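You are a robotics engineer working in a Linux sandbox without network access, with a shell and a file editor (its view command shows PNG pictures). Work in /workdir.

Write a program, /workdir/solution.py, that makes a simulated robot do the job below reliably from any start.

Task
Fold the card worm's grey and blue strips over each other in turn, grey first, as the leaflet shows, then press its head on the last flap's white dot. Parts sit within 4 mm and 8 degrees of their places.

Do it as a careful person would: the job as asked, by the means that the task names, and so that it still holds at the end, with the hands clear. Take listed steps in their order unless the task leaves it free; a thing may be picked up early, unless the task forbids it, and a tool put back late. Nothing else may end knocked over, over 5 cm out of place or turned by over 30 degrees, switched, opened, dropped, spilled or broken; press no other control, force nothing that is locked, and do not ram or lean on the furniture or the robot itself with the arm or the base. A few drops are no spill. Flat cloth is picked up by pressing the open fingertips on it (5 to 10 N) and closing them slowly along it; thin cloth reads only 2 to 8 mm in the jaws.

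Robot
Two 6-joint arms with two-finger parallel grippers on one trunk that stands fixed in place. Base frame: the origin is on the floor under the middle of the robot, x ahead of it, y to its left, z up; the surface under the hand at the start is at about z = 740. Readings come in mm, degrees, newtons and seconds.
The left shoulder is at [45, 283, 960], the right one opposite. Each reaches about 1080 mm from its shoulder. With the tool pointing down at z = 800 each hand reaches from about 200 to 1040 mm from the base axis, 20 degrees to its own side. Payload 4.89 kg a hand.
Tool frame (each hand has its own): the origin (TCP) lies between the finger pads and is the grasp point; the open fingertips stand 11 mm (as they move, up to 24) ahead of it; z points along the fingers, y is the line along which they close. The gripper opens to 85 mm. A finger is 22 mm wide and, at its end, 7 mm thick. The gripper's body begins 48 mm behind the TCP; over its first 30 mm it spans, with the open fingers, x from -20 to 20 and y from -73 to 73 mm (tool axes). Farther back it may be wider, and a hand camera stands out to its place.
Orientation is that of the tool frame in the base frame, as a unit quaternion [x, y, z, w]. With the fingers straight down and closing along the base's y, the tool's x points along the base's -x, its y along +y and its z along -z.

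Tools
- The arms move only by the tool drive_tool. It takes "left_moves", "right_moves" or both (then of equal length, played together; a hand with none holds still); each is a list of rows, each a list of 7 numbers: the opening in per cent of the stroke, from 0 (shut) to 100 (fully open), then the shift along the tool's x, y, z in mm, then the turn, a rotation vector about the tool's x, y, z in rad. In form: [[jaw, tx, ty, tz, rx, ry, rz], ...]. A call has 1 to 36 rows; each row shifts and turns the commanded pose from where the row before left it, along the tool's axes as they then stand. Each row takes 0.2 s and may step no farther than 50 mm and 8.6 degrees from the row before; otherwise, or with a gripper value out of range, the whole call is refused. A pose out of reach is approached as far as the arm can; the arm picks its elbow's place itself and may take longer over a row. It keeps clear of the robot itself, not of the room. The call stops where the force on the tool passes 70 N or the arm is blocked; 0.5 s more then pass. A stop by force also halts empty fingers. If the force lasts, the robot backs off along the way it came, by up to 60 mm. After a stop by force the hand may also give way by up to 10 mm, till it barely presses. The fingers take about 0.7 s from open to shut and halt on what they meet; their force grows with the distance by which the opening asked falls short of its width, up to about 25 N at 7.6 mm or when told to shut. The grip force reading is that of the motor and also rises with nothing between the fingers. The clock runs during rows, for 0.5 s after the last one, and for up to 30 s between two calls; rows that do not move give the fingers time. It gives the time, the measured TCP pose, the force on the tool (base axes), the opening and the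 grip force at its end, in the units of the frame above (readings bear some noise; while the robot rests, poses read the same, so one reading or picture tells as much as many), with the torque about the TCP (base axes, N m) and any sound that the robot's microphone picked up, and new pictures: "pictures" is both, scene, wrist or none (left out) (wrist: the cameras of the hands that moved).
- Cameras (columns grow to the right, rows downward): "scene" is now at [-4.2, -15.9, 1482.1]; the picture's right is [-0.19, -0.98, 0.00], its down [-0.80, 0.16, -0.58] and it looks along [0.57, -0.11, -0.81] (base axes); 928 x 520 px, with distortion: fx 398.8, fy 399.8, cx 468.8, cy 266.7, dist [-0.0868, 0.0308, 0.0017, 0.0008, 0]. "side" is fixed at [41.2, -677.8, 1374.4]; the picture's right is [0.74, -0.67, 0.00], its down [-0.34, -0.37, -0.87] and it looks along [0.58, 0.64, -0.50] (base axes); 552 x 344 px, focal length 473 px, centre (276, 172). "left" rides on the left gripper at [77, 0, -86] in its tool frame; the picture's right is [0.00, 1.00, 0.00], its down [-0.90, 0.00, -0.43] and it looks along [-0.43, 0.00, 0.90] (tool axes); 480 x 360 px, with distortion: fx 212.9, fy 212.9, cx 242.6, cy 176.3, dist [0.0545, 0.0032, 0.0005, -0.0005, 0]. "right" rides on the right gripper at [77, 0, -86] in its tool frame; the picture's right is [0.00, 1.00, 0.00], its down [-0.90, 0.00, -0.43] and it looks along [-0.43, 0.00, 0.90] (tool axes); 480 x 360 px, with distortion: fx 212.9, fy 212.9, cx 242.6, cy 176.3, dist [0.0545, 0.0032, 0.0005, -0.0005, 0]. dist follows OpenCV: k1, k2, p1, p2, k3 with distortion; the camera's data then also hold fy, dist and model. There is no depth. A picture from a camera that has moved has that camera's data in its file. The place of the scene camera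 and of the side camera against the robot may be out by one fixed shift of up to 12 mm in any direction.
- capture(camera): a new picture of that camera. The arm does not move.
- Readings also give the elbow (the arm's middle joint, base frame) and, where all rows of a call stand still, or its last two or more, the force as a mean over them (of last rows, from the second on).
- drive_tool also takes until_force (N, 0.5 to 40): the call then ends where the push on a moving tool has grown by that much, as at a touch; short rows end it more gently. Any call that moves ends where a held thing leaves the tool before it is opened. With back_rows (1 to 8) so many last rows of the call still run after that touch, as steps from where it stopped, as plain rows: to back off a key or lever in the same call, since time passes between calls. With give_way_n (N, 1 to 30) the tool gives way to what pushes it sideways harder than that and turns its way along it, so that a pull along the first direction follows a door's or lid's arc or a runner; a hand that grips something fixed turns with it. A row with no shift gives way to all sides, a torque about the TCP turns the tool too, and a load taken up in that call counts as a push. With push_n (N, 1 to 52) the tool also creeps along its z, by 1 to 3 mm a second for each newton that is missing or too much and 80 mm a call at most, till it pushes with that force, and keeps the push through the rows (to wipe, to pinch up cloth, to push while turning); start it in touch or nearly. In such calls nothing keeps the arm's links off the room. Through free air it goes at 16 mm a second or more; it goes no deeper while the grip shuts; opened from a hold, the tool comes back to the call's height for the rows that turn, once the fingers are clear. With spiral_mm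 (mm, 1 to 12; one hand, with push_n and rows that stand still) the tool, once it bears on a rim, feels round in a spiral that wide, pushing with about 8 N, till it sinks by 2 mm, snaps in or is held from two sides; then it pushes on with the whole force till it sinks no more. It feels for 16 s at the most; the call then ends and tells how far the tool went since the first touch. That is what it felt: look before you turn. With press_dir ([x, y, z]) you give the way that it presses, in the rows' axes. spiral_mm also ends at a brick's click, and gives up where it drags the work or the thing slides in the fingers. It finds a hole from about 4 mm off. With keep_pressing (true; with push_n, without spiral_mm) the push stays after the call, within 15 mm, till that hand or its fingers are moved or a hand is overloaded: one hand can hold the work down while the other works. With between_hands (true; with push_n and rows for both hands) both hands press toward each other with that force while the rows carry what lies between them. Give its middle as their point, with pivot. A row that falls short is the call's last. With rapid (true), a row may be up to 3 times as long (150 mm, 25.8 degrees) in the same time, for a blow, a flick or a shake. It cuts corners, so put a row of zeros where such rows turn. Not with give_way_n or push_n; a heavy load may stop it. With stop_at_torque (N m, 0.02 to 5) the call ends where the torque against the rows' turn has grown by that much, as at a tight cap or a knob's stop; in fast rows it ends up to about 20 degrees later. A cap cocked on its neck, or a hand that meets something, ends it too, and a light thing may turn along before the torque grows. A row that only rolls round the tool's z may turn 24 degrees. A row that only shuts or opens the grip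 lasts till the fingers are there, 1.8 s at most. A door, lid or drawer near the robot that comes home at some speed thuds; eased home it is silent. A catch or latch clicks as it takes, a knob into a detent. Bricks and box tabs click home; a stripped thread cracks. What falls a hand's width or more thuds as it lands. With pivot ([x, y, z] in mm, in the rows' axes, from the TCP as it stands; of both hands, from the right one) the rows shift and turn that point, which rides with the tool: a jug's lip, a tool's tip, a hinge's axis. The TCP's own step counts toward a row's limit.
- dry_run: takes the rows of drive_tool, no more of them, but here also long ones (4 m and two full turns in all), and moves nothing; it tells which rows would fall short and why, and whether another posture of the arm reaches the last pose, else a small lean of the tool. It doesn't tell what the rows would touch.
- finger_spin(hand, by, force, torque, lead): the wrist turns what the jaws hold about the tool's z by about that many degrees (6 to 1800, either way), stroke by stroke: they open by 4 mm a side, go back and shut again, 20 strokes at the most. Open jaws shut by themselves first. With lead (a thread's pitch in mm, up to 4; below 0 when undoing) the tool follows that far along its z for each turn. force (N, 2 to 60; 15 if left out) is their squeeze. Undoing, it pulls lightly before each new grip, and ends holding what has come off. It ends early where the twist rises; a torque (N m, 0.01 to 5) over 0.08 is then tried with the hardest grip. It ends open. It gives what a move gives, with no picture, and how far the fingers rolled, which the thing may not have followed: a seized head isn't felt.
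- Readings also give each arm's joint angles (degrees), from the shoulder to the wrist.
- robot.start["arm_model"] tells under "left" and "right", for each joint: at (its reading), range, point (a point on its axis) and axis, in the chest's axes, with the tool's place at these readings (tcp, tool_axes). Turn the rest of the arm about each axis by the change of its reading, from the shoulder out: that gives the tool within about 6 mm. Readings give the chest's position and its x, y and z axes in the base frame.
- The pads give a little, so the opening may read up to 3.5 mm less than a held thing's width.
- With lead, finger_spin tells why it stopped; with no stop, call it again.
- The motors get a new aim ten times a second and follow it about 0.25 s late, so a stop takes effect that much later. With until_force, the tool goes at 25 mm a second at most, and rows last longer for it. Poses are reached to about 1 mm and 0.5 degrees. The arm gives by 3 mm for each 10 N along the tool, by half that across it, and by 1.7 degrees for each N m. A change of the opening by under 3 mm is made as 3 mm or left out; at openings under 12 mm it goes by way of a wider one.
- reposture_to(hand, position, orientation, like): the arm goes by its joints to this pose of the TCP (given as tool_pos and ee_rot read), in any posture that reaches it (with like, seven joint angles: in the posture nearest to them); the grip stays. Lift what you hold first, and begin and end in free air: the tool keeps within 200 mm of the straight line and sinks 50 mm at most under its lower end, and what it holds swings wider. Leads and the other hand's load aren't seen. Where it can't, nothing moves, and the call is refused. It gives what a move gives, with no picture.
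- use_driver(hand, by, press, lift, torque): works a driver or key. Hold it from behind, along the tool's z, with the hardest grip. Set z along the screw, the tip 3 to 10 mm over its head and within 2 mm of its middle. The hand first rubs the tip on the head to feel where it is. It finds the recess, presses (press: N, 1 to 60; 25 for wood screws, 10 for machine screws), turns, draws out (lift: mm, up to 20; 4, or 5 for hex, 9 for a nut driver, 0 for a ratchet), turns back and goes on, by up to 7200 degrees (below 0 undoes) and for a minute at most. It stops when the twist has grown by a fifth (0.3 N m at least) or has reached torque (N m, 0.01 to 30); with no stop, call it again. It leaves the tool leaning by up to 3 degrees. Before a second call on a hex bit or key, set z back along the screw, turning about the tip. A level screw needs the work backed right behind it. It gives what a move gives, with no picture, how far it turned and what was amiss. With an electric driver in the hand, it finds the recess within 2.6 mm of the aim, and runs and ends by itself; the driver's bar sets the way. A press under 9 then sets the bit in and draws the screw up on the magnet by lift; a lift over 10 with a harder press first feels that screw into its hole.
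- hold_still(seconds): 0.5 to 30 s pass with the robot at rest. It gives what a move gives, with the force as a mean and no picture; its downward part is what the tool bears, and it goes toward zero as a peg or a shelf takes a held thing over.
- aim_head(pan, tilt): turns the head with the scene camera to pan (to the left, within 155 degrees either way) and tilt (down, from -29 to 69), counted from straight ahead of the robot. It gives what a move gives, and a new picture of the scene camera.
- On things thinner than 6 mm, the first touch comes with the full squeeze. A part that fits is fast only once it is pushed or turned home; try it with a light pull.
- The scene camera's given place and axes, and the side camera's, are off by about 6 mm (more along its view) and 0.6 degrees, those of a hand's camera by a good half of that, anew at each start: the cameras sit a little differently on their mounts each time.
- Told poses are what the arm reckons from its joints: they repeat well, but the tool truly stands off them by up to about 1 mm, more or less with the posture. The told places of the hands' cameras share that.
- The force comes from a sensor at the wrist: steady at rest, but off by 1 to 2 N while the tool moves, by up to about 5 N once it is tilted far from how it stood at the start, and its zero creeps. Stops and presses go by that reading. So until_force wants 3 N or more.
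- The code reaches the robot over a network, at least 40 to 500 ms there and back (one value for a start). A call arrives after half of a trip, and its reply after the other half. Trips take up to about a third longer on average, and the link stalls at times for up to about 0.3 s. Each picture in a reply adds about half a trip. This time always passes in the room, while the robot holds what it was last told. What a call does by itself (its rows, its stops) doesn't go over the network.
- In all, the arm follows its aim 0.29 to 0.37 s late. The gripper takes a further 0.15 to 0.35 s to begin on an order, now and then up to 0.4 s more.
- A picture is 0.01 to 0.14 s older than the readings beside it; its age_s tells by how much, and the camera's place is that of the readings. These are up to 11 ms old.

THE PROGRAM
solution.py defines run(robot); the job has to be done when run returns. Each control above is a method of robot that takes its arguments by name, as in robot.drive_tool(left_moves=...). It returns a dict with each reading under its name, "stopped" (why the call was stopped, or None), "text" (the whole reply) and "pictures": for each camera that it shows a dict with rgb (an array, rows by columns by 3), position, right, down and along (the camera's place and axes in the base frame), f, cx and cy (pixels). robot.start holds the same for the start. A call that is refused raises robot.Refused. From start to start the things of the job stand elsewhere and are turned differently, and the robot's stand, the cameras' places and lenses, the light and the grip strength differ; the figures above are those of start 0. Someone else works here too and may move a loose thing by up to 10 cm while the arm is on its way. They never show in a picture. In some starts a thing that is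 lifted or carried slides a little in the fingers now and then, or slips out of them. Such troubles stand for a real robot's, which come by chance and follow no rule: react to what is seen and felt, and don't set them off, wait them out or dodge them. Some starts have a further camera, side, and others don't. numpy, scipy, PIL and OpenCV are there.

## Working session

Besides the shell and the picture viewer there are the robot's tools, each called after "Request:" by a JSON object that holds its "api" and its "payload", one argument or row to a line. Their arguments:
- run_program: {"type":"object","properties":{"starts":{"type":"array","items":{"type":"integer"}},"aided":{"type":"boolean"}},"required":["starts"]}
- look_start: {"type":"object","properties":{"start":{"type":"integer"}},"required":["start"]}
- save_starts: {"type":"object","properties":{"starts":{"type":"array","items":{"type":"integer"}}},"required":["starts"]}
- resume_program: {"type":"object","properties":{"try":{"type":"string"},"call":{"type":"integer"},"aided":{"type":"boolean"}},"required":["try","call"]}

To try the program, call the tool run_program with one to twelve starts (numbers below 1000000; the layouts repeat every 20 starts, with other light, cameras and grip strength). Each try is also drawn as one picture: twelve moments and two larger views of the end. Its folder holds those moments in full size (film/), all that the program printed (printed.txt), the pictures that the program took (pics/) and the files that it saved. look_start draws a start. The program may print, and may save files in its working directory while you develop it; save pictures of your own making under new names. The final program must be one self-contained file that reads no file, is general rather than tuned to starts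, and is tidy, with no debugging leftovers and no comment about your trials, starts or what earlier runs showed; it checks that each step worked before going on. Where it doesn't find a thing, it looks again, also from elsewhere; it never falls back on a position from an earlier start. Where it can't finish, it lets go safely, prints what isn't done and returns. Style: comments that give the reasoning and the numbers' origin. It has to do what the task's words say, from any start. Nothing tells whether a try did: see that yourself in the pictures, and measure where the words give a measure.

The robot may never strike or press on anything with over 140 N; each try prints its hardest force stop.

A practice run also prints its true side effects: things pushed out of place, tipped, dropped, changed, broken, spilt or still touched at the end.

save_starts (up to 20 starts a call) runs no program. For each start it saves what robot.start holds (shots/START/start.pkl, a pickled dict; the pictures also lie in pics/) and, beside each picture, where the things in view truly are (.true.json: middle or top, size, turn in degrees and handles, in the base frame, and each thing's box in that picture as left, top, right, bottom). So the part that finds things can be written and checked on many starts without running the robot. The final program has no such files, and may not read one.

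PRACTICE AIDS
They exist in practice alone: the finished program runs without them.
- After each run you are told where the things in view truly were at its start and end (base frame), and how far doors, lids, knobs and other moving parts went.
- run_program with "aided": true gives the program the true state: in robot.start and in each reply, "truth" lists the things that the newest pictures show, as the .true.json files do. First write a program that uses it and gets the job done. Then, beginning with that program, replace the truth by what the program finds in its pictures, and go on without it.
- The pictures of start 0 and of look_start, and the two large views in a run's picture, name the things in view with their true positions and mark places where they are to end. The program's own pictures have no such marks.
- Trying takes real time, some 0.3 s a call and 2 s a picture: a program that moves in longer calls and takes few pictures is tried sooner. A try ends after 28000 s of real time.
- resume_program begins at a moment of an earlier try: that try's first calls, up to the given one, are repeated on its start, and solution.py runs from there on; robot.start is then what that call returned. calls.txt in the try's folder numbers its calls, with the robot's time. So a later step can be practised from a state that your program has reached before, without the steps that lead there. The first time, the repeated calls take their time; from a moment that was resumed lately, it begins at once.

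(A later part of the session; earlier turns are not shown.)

```bash
cd /workdir && ls runs/045_start22 && grep -n "measure_worm\|survey\|glue\|TROUBLE" runs/045_start22/trace.txt | head -20; awk '/set_head/{f=1} f' runs/045_start22/trace.txt | sed -e 's/| L \[[^|]*|/|/' | head -150 | cut -c1-190
```

```text
calls.txt
film
film.png
log.pkl
pics
printed.txt
solution.py
trace.txt
1:1 2.8 park<survey<calibrate l,r  | L [379.3, 399.5, 999.8] [0.1, -0.3, 0.2] 85.3 | R [380.1, -400.0, 999.4] [0.7, 0.0, 0.1] 85.3
2:2 4.1 aim_head<survey<calibrate pan=0,tilt=60  | L [379.8, 399.5, 1000.0] [0.3, -0.3, 0.1] 85.3 | R [380.3, -399.9, 999.4] [0.2, 0.2, 0.4] 85.3
3:3 5.5 look<survey<calibrate seconds=0.5  | L [379.8, 399.5, 1000.0] [0.4, -0.2, 0.1] 85.3 | R [380.3, -400.0, 999.4] [0.2, 0.0, 0.4] 85.3
8:9 28.8 hover<look_from_both_sides<measure_worm r  | L [379.7, 399.5, 1000.1] [0.1, -0.4, 0.2] 85.3 | R [488.4, -11.2, 878.6] [-0.3, 0.4, -0.1] 85.3
9:10 29.9 hover<look_from_both_sides<measure_worm r  | L [379.7, 399.5, 1000.0] [0.2, 0.1, 0.0] 85.3 | R [488.1, -10.6, 859.2] [0.1, 0.4, -0.2] 85.3
10:11 31.1 look<look_from_both_sides<measure_worm seconds=0.5  | L [379.7, 399.5, 1000.0] [0.2, 0.0, 0.1] 85.3 | R [488.2, -10.5, 859.3] [0.0, 0.2, -0.1] 85.3
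11:14 37.7 hover<look_from_both_sides<measure_worm r  | L [379.7, 399.5, 1000.0] [0.0, -0.1, 0.1] 85.3 | R [488.1, -100.6, 858.8] [0.2, -0.1, -0.6] 85.3
12:15 38.9 look<look_from_both_sides<measure_worm seconds=0.5  | L [379.7, 399.5, 1000.0] [0.1, -0.2, 0.3] 85.3 | R [488.1, -100.9, 858.7] [0.2, 0.3, -0.2] 85.3
15:18 44.4 park<survey<arrange l,r  | L [379.7, 399.5, 1000.1] [0.0, -0.2, 0.2] 85.3 | R [381.0, -399.4, 999.1] [0.0, 0.3, -0.1] 85.3
16:19 45.7 look<survey<arrange seconds=0.5  | L [379.7, 399.5, 1000.0] [0.3, -0.1, 0.3] 85.3 | R [381.3, -400.0, 998.7] [0.1, -0.1, -0.6] 85.3
31:36 91.2 park<survey<arrange l,r  | L [379.7, 399.5, 1000.0] [0.1, 0.2, 0.2] 85.3 | R [380.3, -399.7, 998.7] [0.2, 0.1, 0.1] 85.3
32:37 92.5 look<survey<arrange seconds=0.5  | L [379.7, 399.5, 1000.0] [0.0, 0.2, 0.2] 85.3 | R [381.4, -400.2, 999.7] [0.0, 0.0, 0.0] 85.3
44:51 123.5 park<survey<arrange l,r  | L [379.7, 399.5, 1000.0] [0.0, 0.3, 0.2] 85.3 | R [382.1, -399.7, 1001.6] [0.6, -0.1, -0.3] 85.3
45:52 124.7 look<survey<arrange seconds=0.5  | L [379.7, 399.5, 1000.0] [0.0, 0.3, 0.1] 85.3 | R [382.7, -399.6, 1001.6] [0.1, 0.2, -0.3] 85.3
46:54 128.8 hover<look_from_both_sides<measure_worm r  | L [379.7, 399.8, 1000.0] [0.1, 0.7, 0.0] 85.3 | R [421.7, 45.9, 878.7] [-0.1, 0.0, -0.3] 85.3
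47:55 129.8 hover<look_from_both_sides<measure_worm r  | L [379.7, 399.5, 1000.0] [0.1, 0.4, 0.2] 85.3 | R [421.8, 45.9, 859.0] [0.1, -0.1, 0.3] 85.3
48:56 131.1 look<look_from_both_sides<measure_worm seconds=0.5  | L [379.7, 399.6, 1000.0] [0.0, 0.5, 0.1] 85.3 | R [421.9, 45.8, 858.9] [-0.1, -0.3, 0.4] 85.3
49:59 137.6 hover<look_from_both_sides<measure_worm r  | L [379.7, 399.6, 1000.0] [0.1, 0.5, 0.1] 85.3 | R [422.3, -44.5, 859.1] [-0.2, 0.1, 0.0] 85.3
50:60 138.8 look<look_from_both_sides<measure_worm seconds=0.5  | L [379.7, 399.5, 1000.0] [0.0, 0.6, 0.1] 85.3 | R [422.4, -44.5, 859.1] [-0.3, 0.1, 0.1] 85.3
269:287 629.9 park<survey<set_head l,r  | L [378.9, 399.0, 1001.1] [0.5, 0.4, -0.3] 85.3 | R [379.8, -399.5, 999.1] [-0.3, 0.1, 0.3] 85.3
287 629.9 park<survey<set_head l,r  | R [379.8, -399.5, 999.1] [-0.3, 0.1, 0.3] 85.3
288 631.1 look<survey<set_head seconds=0.5  | R [380.0, -399.7, 999.2] [-0.3, 0.3, 0.3] 85.3
290 635.1 hover<look_from_both_sides<measure_worm r  | R [424.8, 42.5, 879.2] [-0.2, 0.0, -0.1] 85.3
291 636.2 hover<look_from_both_sides<measure_worm r  | R [425.1, 42.5, 859.0] [-0.2, -0.3, 0.6] 85.3
292 637.5 look<look_from_both_sides<measure_worm seconds=0.5  | R [425.2, 42.6, 859.2] [-0.3, -0.4, 0.4] 85.3
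295 643.9 hover<look_from_both_sides<measure_worm r  | R [425.5, -47.4, 859.3] [-0.3, 0.4, 0.1] 85.3
296 645.1 look<look_from_both_sides<measure_worm seconds=0.5  | R [425.5, -47.4, 859.2] [-0.3, 0.2, 0.0] 85.3
   # worm (426.4 -1.0 749.0 134.2) err -0.4 0.4 0.2
299 653.1 hover<look_from_both_sides<measure_head r  | R [364.6, -125.0, 859.1] [0.0, 0.2, -0.2] 85.3
300 654.4 look<look_from_both_sides<measure_head seconds=0.5  | R [364.7, -124.9, 859.2] [0.1, 0.1, 0.1] 85.3
302 660.4 hover<look_from_both_sides<measure_head r  | R [364.7, -215.6, 858.5] [-0.2, 0.2, 0.3] 85.3
303 661.6 look<look_from_both_sides<measure_head seconds=0.5  | R [364.6, -215.6, 858.4] [-0.3, 0.2, 0.1] 85.3
   # head (366.8 -171.5 749.0 -60.4) err -0.2 0.5 0.6
305 667.4 grip_head<take_head<set_head r  | R [367.0, -171.2, 825.2] [-0.2, 0.0, 0.1] 53.1
306 672.5 creep<grip_head<take_head r,until_force=4  | R [367.7, -171.5, 772.8] [0.1, 0.3, 0.4] 53.1
307 674.0 grip<clasp<grip_head r  | R [367.7, -171.5, 772.8] [0.1, 0.2, 0.1] 40.7
308 675.2 look<set_head<insist seconds=0.5  | R [367.7, -171.5, 772.8] [-0.3, 0.3, 0.6] 40.7
   # jaws (-1.6 0.7 -26.0 43.8) 40.7
310 677.6 go<set_head<insist r  | R [367.2, -171.8, 836.4] [-0.4, 0.1, -0.6] 40.7
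311 680.5 set_head<insist<run r  | R [426.5, -0.9, 837.6] [-0.4, 0.1, -0.7] 40.7
312 681.8 look<set_head<insist seconds=0.5  | R [426.6, -1.2, 837.7] [-0.6, -0.2, -0.7] 40.7
   # worm (426.5 -1.1 749.0 134.3) err -0.3 0.4 0.3
   # jaws (-0.6 0.8 -26.0 43.7) 40.7
315 684.6 go<set_head<insist r  | R [426.9, -1.0, 821.6] [-0.2, 0.0, -0.1] 40.7
316 689.0 creep<set_head<insist r,until_force=3 touch | R [427.2, -1.0, 811.5] [0.5, 0.2, 1.3] 40.7
317 692.8 press<glue<set_head r,push_n=4.5,keep_pressing=False  | R [427.2, -0.9, 811.3] [-0.3, 0.0, 3.3] 40.7
318 694.5 glue<set_head<insist seconds=1  | R [427.2, -0.9, 811.3] [-0.1, 0.3, 3.5] 40.7
319 695.8 ease<glue<set_head r  | R [426.9, -0.8, 813.8] [-0.1, 0.1, -0.5] 40.7
320 697.3 go<glue<set_head r  | R [421.2, 4.7, 813.5] [0.3, -0.3, 0.0] 40.7
321 698.5 look<glue<set_head seconds=0.5  | R [421.2, 4.7, 813.5] [-0.1, 0.0, 0.2] 40.7
   # worm (426.5 -0.9 749.0 134.6) err -0.3 0.5 0.6
323 701.4 go<glue<set_head r  | R [427.0, -0.8, 812.0] [-0.1, -0.3, -0.1] 40.7
   # glue 4.5 False
324 705.3 press<glue<set_head r,push_n=4,keep_pressing=False  | R [427.2, -0.4, 811.1] [-0.8, 0.1, 3.3] 40.7
325 707.0 glue<set_head<insist seconds=1  | R [427.2, -0.4, 811.1] [-0.5, 0.1, 3.2] 40.7
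326 708.3 ease<glue<set_head r  | R [427.1, -0.5, 813.9] [0.2, 0.2, -0.1] 40.7
327 709.8 go<glue<set_head r  | R [421.2, 5.3, 813.6] [0.3, 0.1, -0.3] 40.7
328 711.0 look<glue<set_head seconds=0.5  | R [421.3, 5.3, 813.6] [0.2, -0.3, -0.3] 40.7
   # worm (426.4 -1.3 749.0 134.5) err -1.3 0.2 0.5
330 714.0 go<glue<set_head r  | R [427.1, -0.5, 812.0] [-0.2, 0.0, -0.1] 40.7
   # glue 4 False
331 717.9 press<glue<set_head r,push_n=5,keep_pressing=False  | R [427.1, -0.7, 811.2] [-1.2, -0.7, 5.2] 40.7
332 719.7 glue<set_head<insist seconds=1  | R [427.2, -0.6, 811.2] [-1.2, -0.3, 5.1] 40.7
333 721.0 ease<glue<set_head r  | R [427.2, -0.7, 813.7] [0.2, 0.2, -0.5] 40.7
334 722.5 go<glue<set_head r  | R [421.3, 4.8, 813.3] [-0.1, -0.1, 0.0] 40.7
335 723.7 look<glue<set_head seconds=0.5  | R [421.3, 4.7, 813.3] [-0.1, -0.1, -0.5] 40.7
   # worm (426.7 -1.3 749.0 134.7) err -1.1 0.1 0.7
337 726.5 go<glue<set_head r  | R [427.6, -1.8, 811.7] [-0.4, 0.5, 0.3] 40.7
   # glue 5 False
338 730.4 press<glue<set_head r,push_n=4.5,keep_pressing=False  | R [427.9, -1.7, 811.2] [-1.0, 0.0, 5.2] 40.7
339 732.1 glue<set_head<insist seconds=1  | R [427.9, -1.7, 811.2] [-0.7, 0.1, 5.4] 40.7
340 733.5 ease<glue<set_head r  | R [427.8, -1.6, 813.2] [0.0, 0.2, -0.2] 40.7
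341 735.0 go<glue<set_head r  | R [421.9, 3.7, 812.9] [-0.3, -0.5, -0.3] 40.7
342 736.2 look<glue<set_head seconds=0.5  | R [422.0, 3.7, 813.0] [-0.3, -0.1, -0.3] 40.7
   # worm (427.0 -1.3 749.0 134.6) err -0.8 0.1 0.6
344 739.0 go<glue<set_head r  | R [428.1, -1.2, 812.2] [-0.3, 0.0, -0.4] 40.7
   # glue 4.5 False
345 742.9 press<glue<set_head r,push_n=4,keep_pressing=False  | R [428.1, -1.3, 811.3] [-0.4, -0.1, 3.5] 40.7
346 744.6 glue<set_head<insist seconds=1  | R [428.1, -1.3, 811.3] [-0.5, 0.0, 3.6] 40.7
347 745.9 ease<glue<set_head r  | R [427.9, -1.3, 813.5] [-0.3, -0.1, -0.1] 40.7
348 747.4 go<glue<set_head r  | R [422.1, 4.7, 813.4] [-0.2, 0.0, -0.2] 40.7
349 748.7 look<glue<set_head seconds=0.5  | R [422.2, 4.7, 813.4] [-0.1, -0.2, 0.2] 40.7
   # worm (427.1 -1.0 749.0 134.6) err -0.7 0.5 0.6
351 751.3 go<glue<set_head r  | R [427.8, -0.6, 812.7] [-0.4, 0.3, -0.4] 40.7
   # glue 4 False
352 755.1 press<glue<set_head r,push_n=6,keep_pressing=False  | R [428.0, -0.8, 811.1] [-1.0, 0.0, 5.2] 40.7
353 756.8 glue<set_head<insist seconds=1  | R [428.1, -0.8, 811.1] [-1.1, 0.0, 5.4] 40.7
354 758.2 ease<glue<set_head r  | R [427.8, -0.6, 812.1] [-0.3, 0.4, -0.2] 40.7
355 759.6 go<glue<set_head r  | R [422.3, 4.2, 812.1] [0.6, -0.2, 0.1] 40.7
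356 760.9 look<glue<set_head seconds=0.5  | R [422.3, 4.1, 812.1] [0.5, 0.4, -0.3] 40.7
   # worm (427.3 -1.2 749.0 134.7) err -0.5 0.2 0.7
358 763.7 go<glue<set_head r  | R [427.7, -1.3, 812.6] [-0.2, 0.3, -0.1] 40.7
   # glue 6 False
359 767.6 press<glue<set_head r,push_n=3.5,keep_pressing=False  | R [427.8, -1.6, 811.1] [-0.5, -0.5, 3.6] 40.7
360 769.3 glue<set_head<insist seconds=1  | R [427.8, -1.6, 811.1] [-0.2, -0.3, 3.4] 40.7
361 770.6 ease<glue<set_head r  | R [427.9, -1.5, 814.1] [-0.1, 0.3, -0.6] 40.7
362 772.1 go<glue<set_head r  | R [422.0, 4.6, 814.3] [-0.1, -0.3, 0.1] 40.7
363 773.5 look<glue<set_head seconds=0.5  | R [422.1, 4.5, 814.2] [-0.1, -0.3, -0.1] 40.7
   # worm (427.5 -0.8 749.0 134.8) err -0.1 0.8 -0.2
365 776.3 go<glue<set_head r  | R [427.6, -1.2, 811.7] [-0.1, 0.1, -0.2] 40.7
   # glue 3.5 False
366 780.2 press<glue<set_head r,push_n=8,keep_pressing=False  | R [428.2, -0.8, 810.9] [-1.6, -0.5, 8.0] 40.7
367 781.9 glue<set_head<insist seconds=1  | R [428.3, -0.7, 810.9] [-1.2, -0.2, 7.9] 40.7
368 783.2 ease<glue<set_head r  | R [428.2, -0.9, 811.7] [-0.1, -0.1, -0.2] 40.7
369 784.7 go<glue<set_head r  | R [422.2, 4.4, 811.6] [0.1, 0.3, 0.0] 40.7
370 785.9 look<glue<set_head seconds=0.5  | R [422.3, 4.4, 811.6] [-0.1, 0.1, -0.2] 40.7
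   # worm (427.7 -0.7 749.0 134.8) err -0.9 -0.1 -0.2
372 788.8 go<glue<set_head r  | R [428.1, -0.4, 812.0] [-0.6, 0.3, 0.0] 40.7
   # glue 8 False
373 790.2 grip<let_go<set_head r  | R [428.1, -0.4, 812.0] [-0.4, 0.2, 0.2] 52.7
374 793.1 ease<set_head<insist r  | R [427.9, -0.7, 882.2] [0.2, 0.2, 0.2] 52.7
375 796.2 park<survey<set_head l,r  | R [379.9, -400.5, 998.8] [0.0, 0.0, 0.5] 85.3
376 797.4 look<survey<set_head seconds=0.5  | R [380.0, -400.4, 998.8] [0.0, 0.2, 0.3] 85.3
378 801.5 hover<look_from_both_sides<measure_worm r  | R [428.2, 42.5, 879.0] [-0.4, -0.4, 0.4] 85.3
379 802.6 hover<look_from_both_sides<measure_worm r  | R [428.5, 42.4, 859.3] [-0.1, 0.0, 0.6] 85.3
380 803.8 look<look_from_both_sides<measure_worm seconds=0.5  | R [428.5, 42.4, 859.4] [0.0, 0.0, 0.4] 85.3
383 810.4 hover<look_from_both_sides<measure_worm r  | R [428.7, -48.2, 858.8] [0.3, -0.1, 0.6] 85.3
384 811.6 look<look_from_both_sides<measure_worm seconds=0.5  | R [428.7, -48.0, 858.8] [0.0, 0.2, 0.5] 85.3
   # worm (427.8 -0.4 749.0 134.5) err -0.8 0.3 -0.5
   # head (427.4 -0.1 787.0 -135.1) err -0.6 -0.1 -0.1
387 817.5 grip_head<take_head<set_head r  | R [427.4, -0.9, 864.8] [-0.1, -0.2, 0.0] 53.1
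388 822.6 creep<grip_head<take_head r,until_force=4  | R [427.5, -0.5, 812.0] [-0.1, -0.1, 0.3] 53.1
389 824.3 grip<clasp<grip_head r  | R [427.5, -0.4, 812.2] [0.1, 0.6, 0.6] 40.7
390 825.5 look<set_head<insist seconds=0.5  | R [427.5, -0.4, 812.2] [0.1, 0.6, 0.8] 40.7
   # jaws (0.1 0.2 -26.0 29.9) 40.7
392 829.8 press<set_head<insist r,push_n=18,keep_pressing=False  | R [427.8, -0.1, 811.5] [-2.6, -1.7, 17.6] 40.7
393 831.7 ease<set_head<insist r  | R [427.1, -0.7, 832.1] [0.0, 0.3, -1.2] 40.7
394 832.8 go<set_head<insist r  | R [427.3, -0.8, 839.6] [-0.2, 0.0, -1.4] 40.7
395 833.9 set_head<insist<run r  | R [428.2, -0.4, 839.9] [0.0, 0.1, -1.4] 40.7
396 835.2 look<set_head<insist seconds=0.5  | R [428.1, -0.2, 839.8] [-0.2, 0.1, -1.1] 40.7
   # worm (439.0 -9.4 749.0 128.2) err 3.2 -1.0 -5.8
   # jaws (-0.4 -0.2 -26.0 29.9) 40.7
399 838.8 go<put_head_down<start_head_anew r  | R [334.2, -2.3, 849.7] [-0.1, 0.0, -1.4] 40.7
400 840.3 go<put_head_down<start_head_anew r  | R [335.1, -1.4, 811.3] [-4.7, -4.3, 37.7] 40.7
401 842.0 withdraw<insist<run seconds=1  | R [335.4, -1.1, 811.3] [-4.3, -3.6, 37.4] 40.7
402 843.4 creep<withdraw<insist r,until_force=3 touch | R [335.7, -1.0, 811.8] [-1.1, -0.7, 3.7] 40.7
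403 845.8 grip<let_go<withdraw r  | R [335.7, -1.0, 811.9] [-0.4, 0.4, 0.4] 52.5
404 849.0 ease<withdraw<insist r  | R [334.8, -2.3, 882.9] [-0.1, 0.0, 0.4] 52.5
   # TROUBLE the right hand fell short of its aim
405 852.1 park<survey<set_head l,r  | R [379.0, -399.9, 998.5] [-0.3, 0.5, -0.1] 85.3
406 853.4 look<survey<set_head seconds=0.5  | R [379.3, -400.0, 998.7] [0.0, 0.3, 0.1] 85.3
408 857.5 hover<look_from_both_sides<measure_worm r  | R [334.9, 43.2, 878.2] [0.0, 0.0, 0.0] 85.3
409 858.6 hover<look_from_both_sides<measure_worm r  | R [336.0, 43.1, 859.1] [-0.2, -0.1, 0.6] 85.3
410 859.8 look<look_from_both_sides<measure_worm seconds=0.5  | R [335.9, 43.1, 859.2] [-0.2, 0.0, 0.7] 85.3
413 866.3 hover<look_from_both_sides<measure_worm r  | R [335.9, -47.3, 858.5] [-0.2, 0.1, 0.1] 85.3
414 867.5 look<look_from_both_sides<measure_worm seconds=0.5  | R [335.9, -47.3, 858.4] [-0.1, 0.1, 0.4] 85.3
   # worm (335.0 -2.1 749.0 133.8) err -0.8 0.3 -0.2
   # head (335.3 -0.7 787.0 -136.0) err -0.7 0.3 0.0
417 874.2 grip_head<take_head<set_head r  | R [335.5, -0.2, 864.4] [0.0, -0.1, 0.4] 53.1
418 879.3 creep<grip_head<take_head r,until_force=4  | R [335.1, -0.7, 811.2] [0.0, 0.0, 0.5] 53.1
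419 881.0 grip<clasp<grip_head r  | R [335.0, -0.7, 811.3] [-0.3, 0.1, 1.0] 41.2
420 882.2 look<set_head<insist seconds=0.5  | R [335.0, -0.7, 811.3] [-0.1, 0.5, 1.1] 41.2
   # jaws (-1.4 0.2 -26.0 -5.4) 41.2
422 886.5 press<set_head<insist r,push_n=18,keep_pressing=False  | R [335.4, -0.3, 810.8] [-2.5, -2.3, 16.9] 41.2
423 888.4 ease<set_head<insist r  | R [335.4, -0.7, 832.1] [-0.1, 0.1, -0.7] 41.2
424 889.5 go<set_head<insist r  | R [335.5, -0.6, 839.3] [0.2, 0.3, -0.8] 41.2
425 890.6 set_head<insist<run r  | R [334.3, -2.6, 839.3] [0.7, 0.2, -0.2] 41.2
426 891.9 look<set_head<insist seconds=0.5  | R [334.3, -2.5, 839.2] [0.6, 0.4, -0.4] 41.2
   # worm (335.0 -1.0 749.0 133.9) err -0.8 0.4 -0.1
   # jaws (-1.4 0.0 -26.0 -5.4) 41.2
429 894.6 go<set_head<insist r  | R [334.5, -2.4, 823.6] [0.2, 0.2, 0.0] 41.2
430 898.9 creep<set_head<insist r,until_force=3  | R [334.5, -2.2, 811.5] [0.1, 0.2, 0.7] 41.2
431 902.9 press<glue<set_head r,push_n=4.5,keep_pressing=False  | R [334.6, -2.1, 811.2] [0.1, -0.3, 3.7] 41.2
432 904.6 glue<set_head<insist seconds=1  | R [334.6, -2.0, 811.2] [0.0, 0.1, 3.6] 41.2
433 905.8 ease<glue<set_head r  | R [334.8, -1.9, 813.8] [0.2, 0.4, -0.3] 41.2
434 907.3 go<glue<set_head r  | R [329.1, 3.5, 813.4] [0.6, 0.2, 0.0] 41.2
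435 908.6 look<glue<set_head seconds=0.5  | R [329.1, 3.5, 813.4] [-0.1, 0.1, -0.1] 41.2
   # worm (333.4 1.1 749.0 133.5) err -0.4 0.5 -0.5
437 910.9 go<glue<set_head r  | R [333.0, 1.0, 812.2] [0.2, 0.5, 0.2] 41.2
   # glue 4.5 False
```

```bash
cd /workdir && awk '/set_head/{f=1} f' runs/045_start24/trace.txt | sed -e 's/| L \[[^|]*|/|/' | grep -v "hover<\|look<" | cut -c1-150 | head -90
```

```text
288 614.2 park<survey<set_head l,r  | R [381.0, -399.7, 1000.0] [0.0, 0.4, 0.6] 84.7
   # worm (385.7 -0.4 748.3 135.7) err -0.7 0.4 -0.3
   # head (384.3 -215.9 748.3 82.3) err -0.7 0.1 -0.7
306 648.0 grip_head<take_head<set_head r  | R [384.5, -216.3, 826.8] [-0.3, 0.8, 1.1] 54.0
307 653.0 creep<grip_head<take_head r,until_force=4  | R [384.7, -216.3, 774.6] [0.1, 0.2, 1.1] 54.0
308 654.7 grip<clasp<grip_head r  | R [384.7, -216.3, 774.6] [0.1, 0.5, 0.5] 40.0
   # jaws (1.9 -0.1 -26.0 -62.0) 40.0
311 658.3 go<set_head<insist r  | R [383.9, -216.5, 840.5] [-0.2, 0.6, -0.7] 40.0
312 662.7 set_head<insist<run r  | R [385.1, -0.5, 840.6] [-0.2, 0.3, -0.1] 40.0
   # worm (385.5 -0.1 748.3 136.0) err -0.9 0.7 0.0
   # jaws (1.5 -0.0 -26.0 -62.3) 40.0
316 666.6 go<set_head<insist r  | R [384.8, -0.4, 824.8] [-0.1, 0.0, 0.2] 40.0
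317 670.9 creep<set_head<insist r,until_force=3  | R [384.9, -0.1, 813.2] [0.4, 0.2, 0.4] 40.0
318 674.7 press<glue<set_head r,push_n=4.5,keep_pressing=False  | R [384.9, 0.0, 812.7] [-0.4, -0.1, 4.1] 40.0
319 676.4 glue<set_head<insist seconds=1  | R [385.1, -0.2, 812.7] [-0.5, -0.1, 3.9] 40.0
320 677.7 ease<glue<set_head r  | R [385.2, -0.1, 815.4] [-0.5, 0.6, 0.2] 40.0
321 679.1 go<glue<set_head r  | R [378.9, 5.3, 815.3] [0.6, -0.3, 0.3] 40.0
   # worm (380.2 5.1 748.3 135.6) err -1.3 -0.1 -0.4
324 683.0 go<glue<set_head r  | R [385.3, 0.1, 813.9] [-0.2, 0.5, 0.7] 40.0
   # glue 4.5 True
325 684.4 grip<let_go<set_head r  | R [385.3, 0.2, 813.9] [-0.1, 0.6, 0.8] 52.2
326 687.2 ease<set_head<insist r  | R [384.9, -0.3, 883.5] [-0.1, 0.5, 0.2] 52.2
327 690.9 park<survey<set_head l,r  | R [380.7, -399.1, 1002.2] [0.2, 0.4, 0.6] 85.1
   # worm (380.2 4.9 748.3 135.7) err -1.2 -0.3 -0.3
   # head (384.7 0.1 786.3 -134.8) err -1.3 0.1 0.2
339 714.7 grip_head<take_head<set_head r  | R [384.2, -0.0, 863.7] [-0.5, 0.6, 0.0] 54.0
340 719.8 creep<grip_head<take_head r,until_force=4  | R [384.9, 0.3, 811.7] [-0.3, 0.6, 0.8] 54.0
341 721.2 grip<clasp<grip_head r  | R [384.9, 0.3, 811.4] [-0.3, 0.9, 1.4] 40.7
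   # jaws (0.1 -0.0 -26.0 -63.8) 40.7
344 726.5 press<set_head<insist r,push_n=18,keep_pressing=False  | R [385.2, 0.5, 810.9] [-2.9, -1.2, 18.0] 40.7
345 728.3 ease<set_head<insist r  | R [384.2, 0.3, 832.1] [-0.4, 0.6, -1.0] 40.7
346 729.4 go<set_head<insist r  | R [384.2, 0.3, 839.6] [0.0, 0.7, -0.9] 40.7
347 730.4 set_head<insist<run r  | R [381.0, 4.6, 839.4] [0.4, 1.0, -0.9] 40.7
   # worm (389.6 1.5 748.3 141.6) err 6.2 -0.7 5.6
   # jaws (-0.3 0.5 -26.0 -64.0) 40.7
351 735.1 go<put_head_down<start_head_anew r  | R [285.0, -7.1, 849.9] [-0.6, 0.3, -0.4] 40.7
352 736.5 go<put_head_down<start_head_anew r  | R [286.1, -5.9, 810.2] [-2.3, -5.0, 35.8] 40.7
353 738.2 withdraw<insist<run seconds=1  | R [286.3, -5.7, 810.2] [-2.7, -2.9, 35.6] 40.7
354 739.4 creep<withdraw<insist r,until_force=3 touch | R [286.3, -5.8, 811.0] [0.3, 0.5, 4.8] 40.7
355 741.2 grip<let_go<withdraw r  | R [286.3, -5.7, 810.9] [0.2, 0.9, 0.2] 52.9
356 744.2 ease<withdraw<insist r  | R [285.5, -6.9, 881.8] [-0.3, 0.4, -0.1] 52.9
   # TROUBLE the right hand fell short of its aim
357 747.9 park<survey<set_head l,r  | R [377.8, -399.7, 1003.2] [-0.7, 0.7, 0.4] 85.1
   # worm (281.3 -1.2 748.3 135.7) err -0.1 0.6 -0.3
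   # head (286.0 -5.6 786.3 -134.8) err -1.0 0.4 -0.8
369 768.9 grip_head<take_head<set_head r  | R [286.1, -5.1, 865.0] [0.1, 0.5, 0.6] 53.3
370 773.9 creep<grip_head<take_head r,until_force=4  | R [285.9, -5.5, 812.2] [-0.8, 0.7, 0.8] 53.3
371 775.3 grip<clasp<grip_head r  | R [285.9, -5.5, 812.3] [-0.9, 0.9, 0.9] 40.3
   # jaws (0.6 -0.0 -26.0 25.1) 40.3
374 780.6 press<set_head<insist r,push_n=18,keep_pressing=False  | R [286.3, -5.0, 811.7] [-2.9, -1.8, 17.2] 40.3
375 782.4 ease<set_head<insist r  | R [286.4, -5.7, 833.6] [-0.3, 0.8, -0.9] 40.3
376 783.5 go<set_head<insist r  | R [286.0, -5.9, 840.3] [-0.8, 0.6, -0.8] 40.3
377 784.5 set_head<insist<run r  | R [281.1, -0.6, 840.6] [-0.4, 0.1, -1.4] 40.3
   # worm (287.2 -4.4 748.3 133.1) err 3.9 -1.4 -3.9
   # jaws (0.9 -0.2 -26.0 23.7) 40.3
381 789.5 go<put_head_down<start_head_anew r  | R [284.5, 104.2, 849.0] [-0.3, 0.2, -1.3] 40.3
382 791.0 go<put_head_down<start_head_anew r  | R [285.1, 104.9, 811.0] [-5.1, -7.1, 38.5] 40.3
383 792.7 withdraw<insist<run seconds=1  | R [285.5, 105.4, 811.0] [-4.3, -5.6, 37.1] 40.3
384 794.0 creep<withdraw<insist r,until_force=3 touch | R [285.4, 105.7, 812.0] [-0.6, 0.7, 4.7] 40.3
385 796.7 grip<let_go<withdraw r  | R [285.4, 105.7, 812.1] [-0.5, 0.8, 0.9] 52.5
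386 799.5 ease<withdraw<insist r  | R [284.4, 104.3, 882.2] [-0.3, 0.3, 0.1] 52.5
   # TROUBLE the right hand fell short of its aim
387 803.2 park<survey<set_head l,r  | R [379.1, -399.9, 1000.0] [-0.1, 0.9, 0.1] 85.1
   # worm (280.2 109.9 748.3 136.4) err -1.0 -0.1 -0.6
   # head (285.2 106.0 786.3 -133.6) err -0.8 0.0 -0.6
399 824.5 grip_head<take_head<set_head r  | R [285.1, 106.0, 863.4] [-0.1, 0.4, 0.1] 53.3
400 829.5 creep<grip_head<take_head r,until_force=4  | R [286.0, 106.2, 811.0] [-0.1, 0.6, 0.8] 53.3
401 831.2 grip<clasp<grip_head r  | R [286.0, 106.3, 811.3] [-0.1, 0.9, 1.1] 40.7
   # jaws (0.7 0.3 -26.0 28.2) 40.7
404 836.5 press<set_head<insist r,push_n=18,keep_pressing=False  | R [286.3, 106.7, 810.7] [-1.9, -2.1, 18.0] 40.7
405 838.3 ease<set_head<insist r  | R [286.0, 106.0, 832.2] [-0.5, 0.1, -0.4] 40.7
406 839.3 go<set_head<insist r  | R [285.7, 105.9, 838.9] [0.7, 1.1, -0.9] 40.7
407 840.4 set_head<insist<run r  | R [280.4, 110.5, 839.2] [0.3, 0.7, -0.7] 40.7
   # worm (286.5 106.5 748.3 130.3) err 3.9 -1.8 -4.7
   # jaws (1.0 0.8 -26.0 28.1) 40.7
411 845.2 go<put_head_down<start_head_anew r  | R [264.6, 4.3, 848.5] [0.4, 1.5, -1.0] 40.7
412 846.6 go<put_head_down<start_head_anew r  | R [265.2, 4.4, 810.0] [-6.3, -6.4, 42.3] 40.7
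413 848.3 withdraw<insist<run seconds=1  | R [265.6, 4.8, 810.0] [-4.9, -4.4, 39.9] 40.7
414 849.6 creep<withdraw<insist r,until_force=3 touch | R [266.0, 5.0, 810.7] [-0.4, 0.9, 5.1] 40.7
415 851.5 grip<let_go<withdraw r  | R [266.0, 5.0, 810.7] [-0.5, 0.2, 1.3] 52.9
416 854.5 ease<withdraw<insist r  | R [264.6, 3.4, 882.7] [-0.1, 0.5, 0.0] 52.9
   # TROUBLE the right hand fell short of its aim
417 857.5 park<survey<set_head l,r  | R [379.8, -399.4, 998.9] [-0.1, 1.5, 0.1] 85.1
   # worm (260.0 8.9 748.3 135.3) err -0.6 0.5 0.3
   # head (265.2 5.5 786.3 -135.2) err -0.8 0.5 -0.2
429 880.2 grip_head<take_head<set_head r  | R [265.1, 5.7, 864.0] [-0.3, 0.5, 0.4] 53.3
430 885.3 creep<grip_head<take_head r,until_force=4  | R [265.0, 5.6, 811.7] [0.0, 0.1, 1.3] 53.3
431 887.0 grip<clasp<grip_head r  | R [265.0, 5.6, 812.0] [-0.2, 0.2, 1.7] 40.3
   # jaws (0.5 -0.1 -26.0 -29.2) 40.3
434 892.5 press<set_head<insist r,push_n=18,keep_pressing=False  | R [265.3, 6.1, 811.4] [-2.5, -2.6, 17.7] 40.3
```

```bash
cd /workdir && for d in runs/0[3-4]*; do if [ -f $d/trace.txt ]; then awk -v d=$d '/press<glue/{p=$0} /^[0-9]+ [0-9.]+ glue<set_head/{h=$0} /ease<glue/{e=$0} /# glue/{split(p,a,"R "); split(h,b,"R "); split(e,c,"R "); print d, $3,$4, "| press", a[2], "| hold", b[2], "| ease", c[2]}' $d/trace.txt; fi; done | sed -e 's/runs\///' | awk '{gsub(/[\[\],]/,""); print $1,$2,$3,"z",$8,"F",$9,$10,$11,"hold",$18,$19,$20,"ease z",$26,"F",$29, "w", $12}' | head -120
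```

```text
035_start11 4.5 True z 814.7 F -0.1 -0.1 3.6 hold 0.0 0.1 3.6 ease z 816.8 F 0.2 w 40.0
035_start14 4.5 False z 812.1 F -0.7 -0.1 3.2 hold -0.5 -0.1 3.5 ease z 815.0 F -0.6 w 40.8
035_start14 4 True z 811.9 F -1.3 -0.8 4.9 hold -1.5 -0.5 4.8 ease z 814.1 F -1.0 w 40.8
035_start18 4.5 True z 810.1 F -1.0 -1.1 5.6 hold -1.3 -1.2 5.7 ease z 811.9 F -0.2 w 41.3
035_start7 4.5 True z 812.3 F -0.6 -0.8 5.3 hold -0.5 -0.8 5.0 ease z 814.2 F -0.3 w 40.9
040_start14 4.5 True z 811.6 F -1.8 -0.6 5.0 hold -1.0 -0.7 4.6 ease z 813.5 F -1.1 w 40.8
041_start0 4.5 False z 812.4 F -0.9 -0.5 4.8 hold -0.7 -0.4 4.6 ease z 814.4 F -1.2 w 40.8
041_start0 4 False z 812.7 F -0.2 0.1 1.9 hold -0.4 0.4 2.3 ease z 815.1 F -1.5 w 40.8
041_start0 5 True z 812.4 F -1.1 -0.5 4.1 hold -1.3 -0.2 4.2 ease z 814.1 F -1.3 w 40.8
042_start0 4.5 False z 812.7 F -0.8 -0.6 2.4 hold -0.5 -0.3 2.4 ease z 814.8 F -1.1 w 40.5
042_start0 4 True z 812.6 F -1.1 -0.2 4.4 hold -1.3 -0.1 4.4 ease z 814.6 F -1.2 w 40.5
043_start14 4.5 False z 812.1 F -1.2 -0.4 4.9 hold -1.6 -0.3 5.1 ease z 814.5 F -0.9 w 40.8
043_start14 4 False z 812.3 F -1.3 -0.4 2.7 hold -1.2 -0.4 2.6 ease z 814.3 F -0.4 w 40.8
043_start14 5 False z 812.3 F -1.5 -0.2 5.1 hold -1.5 -0.6 5.1 ease z 814.8 F -0.9 w 40.8
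043_start14 4.5 False z 812.2 F -1.1 -0.1 4.7 hold -1.0 -0.2 4.9 ease z 814.1 F -0.2 w 40.8
043_start14 4 True z 812.2 F -1.6 -0.1 2.6 hold -2.0 -0.4 2.6 ease z 814.8 F -0.9 w 40.8
045_start21 4.5 False z 812.7 F 0.3 0.5 4.3 hold 0.7 0.5 4.1 ease z 815.5 F 0.0 w 40.3
045_start21 4 True z 812.3 F 0.2 0.4 4.1 hold 0.6 0.5 4.1 ease z 815.6 F 0.3 w 40.3
045_start22 4.5 False z 811.3 F -0.3 0.0 3.3 hold -0.1 0.3 3.5 ease z 813.8 F -0.5 w 40.7
045_start22 4 False z 811.1 F -0.8 0.1 3.3 hold -0.5 0.1 3.2 ease z 813.9 F -0.1 w 40.7
045_start22 5 False z 811.2 F -1.2 -0.7 5.2 hold -1.2 -0.3 5.1 ease z 813.7 F -0.5 w 40.7
045_start22 4.5 False z 811.2 F -1.0 0.0 5.2 hold -0.7 0.1 5.4 ease z 813.2 F -0.2 w 40.7
045_start22 4 False z 811.3 F -0.4 -0.1 3.5 hold -0.5 0.0 3.6 ease z 813.5 F -0.1 w 40.7
045_start22 6 False z 811.1 F -1.0 0.0 5.2 hold -1.1 0.0 5.4 ease z 812.1 F -0.2 w 40.7
045_start22 3.5 False z 811.1 F -0.5 -0.5 3.6 hold -0.2 -0.3 3.4 ease z 814.1 F -0.6 w 40.7
045_start22 8 False z 810.9 F -1.6 -0.5 8.0 hold -1.2 -0.2 7.9 ease z 811.7 F -0.2 w 40.7
045_start22 4.5 False z 811.2 F 0.1 -0.3 3.7 hold 0.0 0.1 3.6 ease z 813.8 F -0.3 w 41.2
045_start22 4 True z 811.3 F -0.1 -0.5 3.5 hold -0.1 -0.3 3.2 ease z 814.4 F -0.3 w 41.2
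045_start23 4.5 True z 812.1 F -0.7 -0.1 2.7 hold -0.7 0.0 2.9 ease z 814.7 F -0.7 w 40.8
045_start24 4.5 True z 812.7 F -0.4 -0.1 4.1 hold -0.5 -0.1 3.9 ease z 815.4 F 0.2 w 40.0
045_start24 4.5 False z 811.9 F -0.3 -0.1 4.2 hold -0.1 0.1 3.9 ease z 815.0 F -0.2 w 40.3
045_start24 4 False z 812.1 F 0.2 -0.2 4.4 hold -0.1 -0.2 4.3 ease z 814.7 F 0.6 w 40.3
045_start24 5 False z 812.0 F 0.0 -0.2 4.1 hold -0.1 0.0 4.0 ease z 813.7 F 0.5 w 40.3
045_start24 4.5 True z 811.8 F -0.4 0.3 3.9 hold -0.3 0.1 3.9 ease z 813.8 F 0.3 w 40.3
045_start28 4.5 False z 812.8 F -1.0 -1.1 4.3 hold -0.8 -1.0 4.0 ease z 815.6 F -0.3 w 40.1
045_start28 4 False z 812.9 F -0.3 -0.5 3.1 hold 0.3 -1.0 3.3 ease z 815.4 F -0.2 w 40.1
045_start28 5 False z 812.9 F -1.2 -1.6 5.1 hold -1.0 -1.5 4.9 ease z 814.7 F -0.2 w 40.1
045_start28 4.5 False z 812.9 F -0.8 -1.6 2.9 hold -0.7 -1.4 3.3 ease z 815.6 F -0.2 w 40.1
045_start28 4 False z 812.9 F -1.0 -0.6 3.1 hold -0.7 -0.7 2.7 ease z 815.7 F -0.8 w 40.1
045_start28 6 False z 813.0 F -1.7 -1.5 5.3 hold -1.4 -1.2 5.5 ease z 815.0 F -0.6 w 40.1
045_start28 3.5 False z 813.1 F -0.9 -0.9 3.5 hold -0.9 -0.8 3.6 ease z 815.9 F -0.3 w 40.1
045_start28 8 False z 812.6 F -2.5 -2.3 8.0 hold -1.9 -2.0 8.1 ease z 813.8 F -0.7 w 40.1
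045_start28 4.5 False z 811.8 F -0.7 -0.8 3.2 hold -0.8 -0.8 3.2 ease z 814.3 F -0.8 w 40.9
045_start28 4 True z 812.0 F -1.1 -1.0 2.8 hold -1.1 -0.7 2.9 ease z 814.1 F -0.7 w 40.9
```

```bash
cd /workdir && ls runs | tr '\n' ' ' | cut -c1-1800; echo; for d in runs/019* runs/020* runs/023*; do echo == $d; tail -n 45 $d/printed.txt | cut -c1-170; done
```

```text
002_start0 003_start0 004_start0 005_start9 006_start9 007_start9 008_start9 009_start9 010_start9 011_start9 012_start9 013_start9 014_start9 015_start9 016_start9 017_start9 018_start9 019_start9 020_start9 021_start0 021_start1 021_start12 021_start5 021_start6 021_start8 022_start0 022_start5 023_start0 024_start10 024_start11 024_start13 024_start15 024_start2 024_start3 024_start4 024_start7 025_start14 025_start16 025_start17 025_start18 026_start18 027_start18 028_start18 029_start18 030_start18 031_start18 032_start18 033_start18 034_start11 034_start14 034_start18 034_start19 034_start3 034_start7 035_start11 035_start14 035_start18 035_start7 036_start0 037_start0 037_start14 038_start0 038_start14 039_start14 040_start0 040_start14 041_start0 041_start14 042_start0 042_start14 043_start14 044_start14 045_start21 045_start22 045_start23 045_start24 045_start26 045_start28 

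== runs/019_start9
# start [411, -10, 762.0] -45.0 0 | 179.3 178.5 -177.7 -176.9 176.8 176.2 -166.0 [402.0, 1.0, 824.0] 135.0 0 [401.4, 0.4, 826.8] None []
# press 2 [411, -10, 762.0] -45.0 0 | 180.7 180.7 -180.3 -181.0 180.8 180.3 -181.3 [402.0, 1.0, 810.0] 135.0 0 [401.4, 0.7, 813.4] [-0.04, 0.44, 1.47] []
#    up [411, -10, 762.0] -45.0 0 | 179.3 178.5 -177.7 -176.9 176.8 176.1 -163.8 [402.0, 1.0, 830.0] 135.0 0 [401.1, 0.3, 832.7] [-0.48, 0.13, -0.6] []
# press 5 [411, -9, 762.0] -45.0 0 | 180.7 180.8 -180.7 -181.4 181.1 180.6 -181.4 [402.0, 0.0, 810.0] 135.0 0 [401.5, 0.3, 813.3] [-0.87, -0.14, 4.25] []
#    up [415, -13, 775.0] -45.0 12 | 179.2 178.4 -177.5 -176.6 176.5 176.0 -166.6 [402.0, 1.0, 830.0] 135.0 0 [401.2, 1.0, 832.7] [-0.34, 0.29, -0.96] []
# press 8 [411, -9, 762.0] -45.0 0 | 180.7 180.8 -180.7 -181.4 181.1 180.6 -181.5 [403.0, 1.0, 810.0] 135.0 0 [402.0, 0.6, 813.0] [-1.45, -0.29, 6.38] []
#    up [414, -13, 775.0] -45.0 12 | 179.2 178.4 -177.5 -176.6 176.5 176.0 -166.7 [402.0, 1.0, 829.0] 135.0 0 [400.9, 0.5, 832.4] [-0.28, 0.09, -1.05] []
# press 12 [411, -9, 762.0] -45.0 0 | 180.7 180.9 -180.7 -181.4 181.2 180.7 -181.6 [402.0, 1.0, 810.0] 135.0 0 [401.5, 0.9, 812.9] [-2.09, -0.5, 9.28] []
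#    up [415, -13, 776.0] -45.0 12 | 179.2 178.4 -177.5 -176.6 176.5 175.9 -166.3 [402.0, 1.0, 830.0] 135.0 0 [401.1, 0.6, 832.8] [-0.68, 0.0, -0.92] []
# press 16 [411, -9, 762.0] -45.0 0 | 180.8 180.9 -180.8 -181.5 181.2 180.7 -181.7 [403.0, 1.0, 810.0] 135.0 0 [402.0, 0.5, 812.9] [-3.56, -1.25, 13.57] []
#    up [411, -9, 762.0] -45.0 0 | 179.3 178.5 -177.7 -176.9 176.8 176.1 -163.8 [402.0, 0.0, 829.0] 135.0 0 [401.0, -0.6, 832.0] [-0.52, 0.39, -0.8] []
# press 22 [412, -9, 762.0] -45.0 0 | 180.8 180.9 -180.8 -181.6 181.3 180.7 -181.8 [402.0, 0.0, 810.0] 135.0 0 [401.3, -0.2, 812.8] [-4.81, -2.03, 19.08] []
#    up [412, -9, 762.0] -45.0 0 | 179.3 178.5 -177.7 -176.9 176.8 176.1 -163.8 [402.0, 1.0, 829.0] 135.0 0 [401.0, 0.7, 832.4] [-0.33, 0.07, -0.48] []
# press 30 [412, -8, 762.0] -45.0 0 | 180.8 181.0 -180.9 -181.7 181.2 180.8 -181.9 [402.0, 1.0, 810.0] 135.0 1 [401.6, 1.1, 812.7] [-4.87, -1.4, 25.84] []
off right 2.7 [36.5, 21.3, 0.0, 115.1, 136.1, 90.0, -0.2] [-0.3, 0.1, -0.7] []
#    up [411, -9, 762.0] -45.0 0 | 179.3 178.5 -177.7 -176.9 176.8 176.1 -163.8 [402.0, 0.0, 827.0] 135.0 0 [401.2, -0.3, 830.1] [-0.34, 0.16, -0.63] []
== runs/020_start9
# start [411, -10, 762.0] -45.0 0 | 179.3 178.5 -177.7 None 176.8 176.2 -166.0 [402.0, 1.0, 824.0] 135.0 0 [401.4, 0.4, 826.8] None []
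# press 22 [411, -10, 762.0] -45.0 0 | 180.8 180.9 -180.8 None 181.3 180.7 -181.7 [402.0, 1.0, 810.0] 135.0 0 [401.9, 0.8, 812.7] [-4.07, -0.1, 19.01] []
#    up [410, -10, 762.0] -44.0 0 | 179.3 178.5 -177.7 None 176.8 176.1 -163.8 [403.0, 0.0, 830.0] 135.0 0 [401.9, -0.0, 832.4] [-0.51, -0.23, -0.3] []
# press 8 [411, -10, 762.0] -44.0 0 | 180.7 180.8 -180.7 None 181.2 180.6 -181.5 [403.0, 1.0, 810.0] 135.0 0 [402.1, 0.6, 813.2] [-1.6, -0.53, 6.94] []
#    up [410, -10, 762.0] -45.0 0 | 179.3 178.5 -177.7 None 176.8 176.1 -163.8 [402.0, 1.0, 829.0] 135.0 0 [401.0, 0.1, 831.9] [-0.33, 0.17, -0.3] []
# press 8 [410, -10, 762.0] -44.0 0 | 180.7 180.8 -180.7 None 181.1 180.7 -181.6 [402.0, 1.0, 810.0] 135.0 0 [401.5, 0.6, 813.1] [-1.77, -0.72, 7.11] []
#    up [414, -14, 776.0] -44.0 12 | 179.2 178.4 -177.5 None 176.5 175.9 -166.2 [402.0, 1.0, 830.0] 135.0 0 [401.3, 0.3, 833.1] [-0.31, -0.02, -1.19] []
# press 8 [410, -10, 762.0] -44.0 0 | 180.7 180.8 -180.7 None 181.1 180.7 -181.6 [403.0, 1.0, 810.0] 135.0 0 [401.8, 0.7, 813.1] [-1.58, -0.74, 6.38] []
#    up [414, -14, 776.0] -44.0 12 | 179.2 178.4 -177.5 None 176.5 175.9 -166.2 [401.0, 1.0, 830.0] 135.0 0 [400.9, 0.3, 833.3] [-0.8, 0.26, -1.12] []
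# press 8 [410, -10, 762.0] -44.0 0 | 180.7 180.8 -180.7 None 181.1 180.6 -181.5 [402.0, 1.0, 810.0] 135.0 0 [401.3, 0.6, 813.2] [-1.75, -0.7, 6.05] []
#    up [414, -14, 775.0] -44.0 11 | 179.2 178.4 -177.5 None 176.5 176.0 -166.8 [402.0, 1.0, 829.0] 135.0 0 [400.8, 0.5, 832.4] [-0.29, -0.11, -0.93] []
# press 8 [409, -10, 762.0] -44.0 0 | 180.7 180.8 -180.7 None 181.1 180.6 -181.5 [401.0, 1.0, 810.0] 135.0 0 [400.5, 0.3, 813.2] [-1.75, -0.38, 5.88] []
#    up [414, -14, 775.0] -44.0 12 | 179.2 178.4 -177.5 None 176.5 176.0 -166.6 [402.0, 1.0, 830.0] 135.0 0 [401.3, 0.2, 832.8] [-0.24, 0.57, -1.06] []
# press 8 [411, -10, 762.0] -44.0 0 | 180.7 180.8 -180.7 None 181.1 180.7 -181.6 [403.0, 1.0, 810.0] 135.0 0 [402.0, 0.5, 813.2] [-1.57, -0.76, 6.22] []
#    up [413, -14, 775.0] -44.0 11 | 179.2 178.4 -177.5 None 176.5 176.0 -166.9 [401.0, 1.0, 829.0] 135.0 0 [400.8, 0.3, 832.4] [-0.24, 0.26, -0.97] []
== runs/023_start0
zero [0.96, 0.5, -0.32] [477.1   2.9 817.4]
press 3 0.5 [0.62, 0.36, 2.59] [ 0.  0. -6.] [477.2   3.  812.3]
   up [491.0, -13.0, 773.0] 9 [476.0, 2.0, 827.0] 179 178 178 177 176 176 169
press 4 0.5 [-0.12, 0.22, 5.02] [ 0.   0.  -6.5] [477.2   3.2 812.2]
   up [491.0, -13.0, 772.0] 9 [476.0, 2.0, 826.0] 179 178 178 177 176 176 170
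press 5 0.5 [-0.25, 0.08, 4.72] [ 0.  0. -6.] [476.6   2.6 812.1]
   up [490.0, -13.0, 772.0] 8 [476.0, 2.0, 826.0] 179 178 178 177 176 176 170
press 6 0.5 [-0.13, -0.1, 4.97] [ 0.   0.  -5.5] [477.    2.8 812.1]
   up [490.0, -13.0, 771.0] 8 [476.0, 2.0, 825.0] 179 178 178 177 176 176 170
press 7 0.5 [-0.47, -0.19, 7.42] [ 0.  0. -6.] [477.4   3.  812. ]
   up [490.0, -12.0, 771.0] 8 [476.0, 2.0, 825.0] 179 178 178 177 176 176 171
press 8 0.5 [-0.5, -0.21, 7.31] [ 0.  0. -6.] [477.1   3.1 812. ]
   up [490.0, -13.0, 771.0] 8 [476.0, 2.0, 825.0] 179 178 178 177 176 176 171
press 10 0.5 [0.79, -0.31, 9.32] [ 0.  0. -7.] [477.2   2.9 812. ]
   up [488.0, -10.0, 762.0] 0 [477.0, 3.0, 824.0] 179 178 178 177 177 176 166
press 12 0.5 [-1.91, 1.33, 12.09] [ 0.   0.  -7.5] [477.3   3.2 812.1]
   up [488.0, -10.0, 762.0] 0 [476.0, 3.0, 824.0] 179 178 178 177 177 176 167
press 14 0.5 [-0.07, -1.38, 13.74] [ 0.  0. -8.] [477.5   3.4 811.8]
   up [488.0, -10.0, 762.0] 0 [476.0, 2.0, 824.0] 179 178 178 177 177 176 167
press 16 0.5 [-0.64, -0.77, 16.43] [ 0.  0. -9.] [477.7   3.2 811.7]
   up [489.0, -9.0, 762.0] 0 [476.0, 2.0, 824.0] 179 178 178 177 177 176 167
END 181 181 181 181 181 181 182 head [2.3 1.4] z [787.0, 834.0] yaw -1.0 tilt 1 t 856.2
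```

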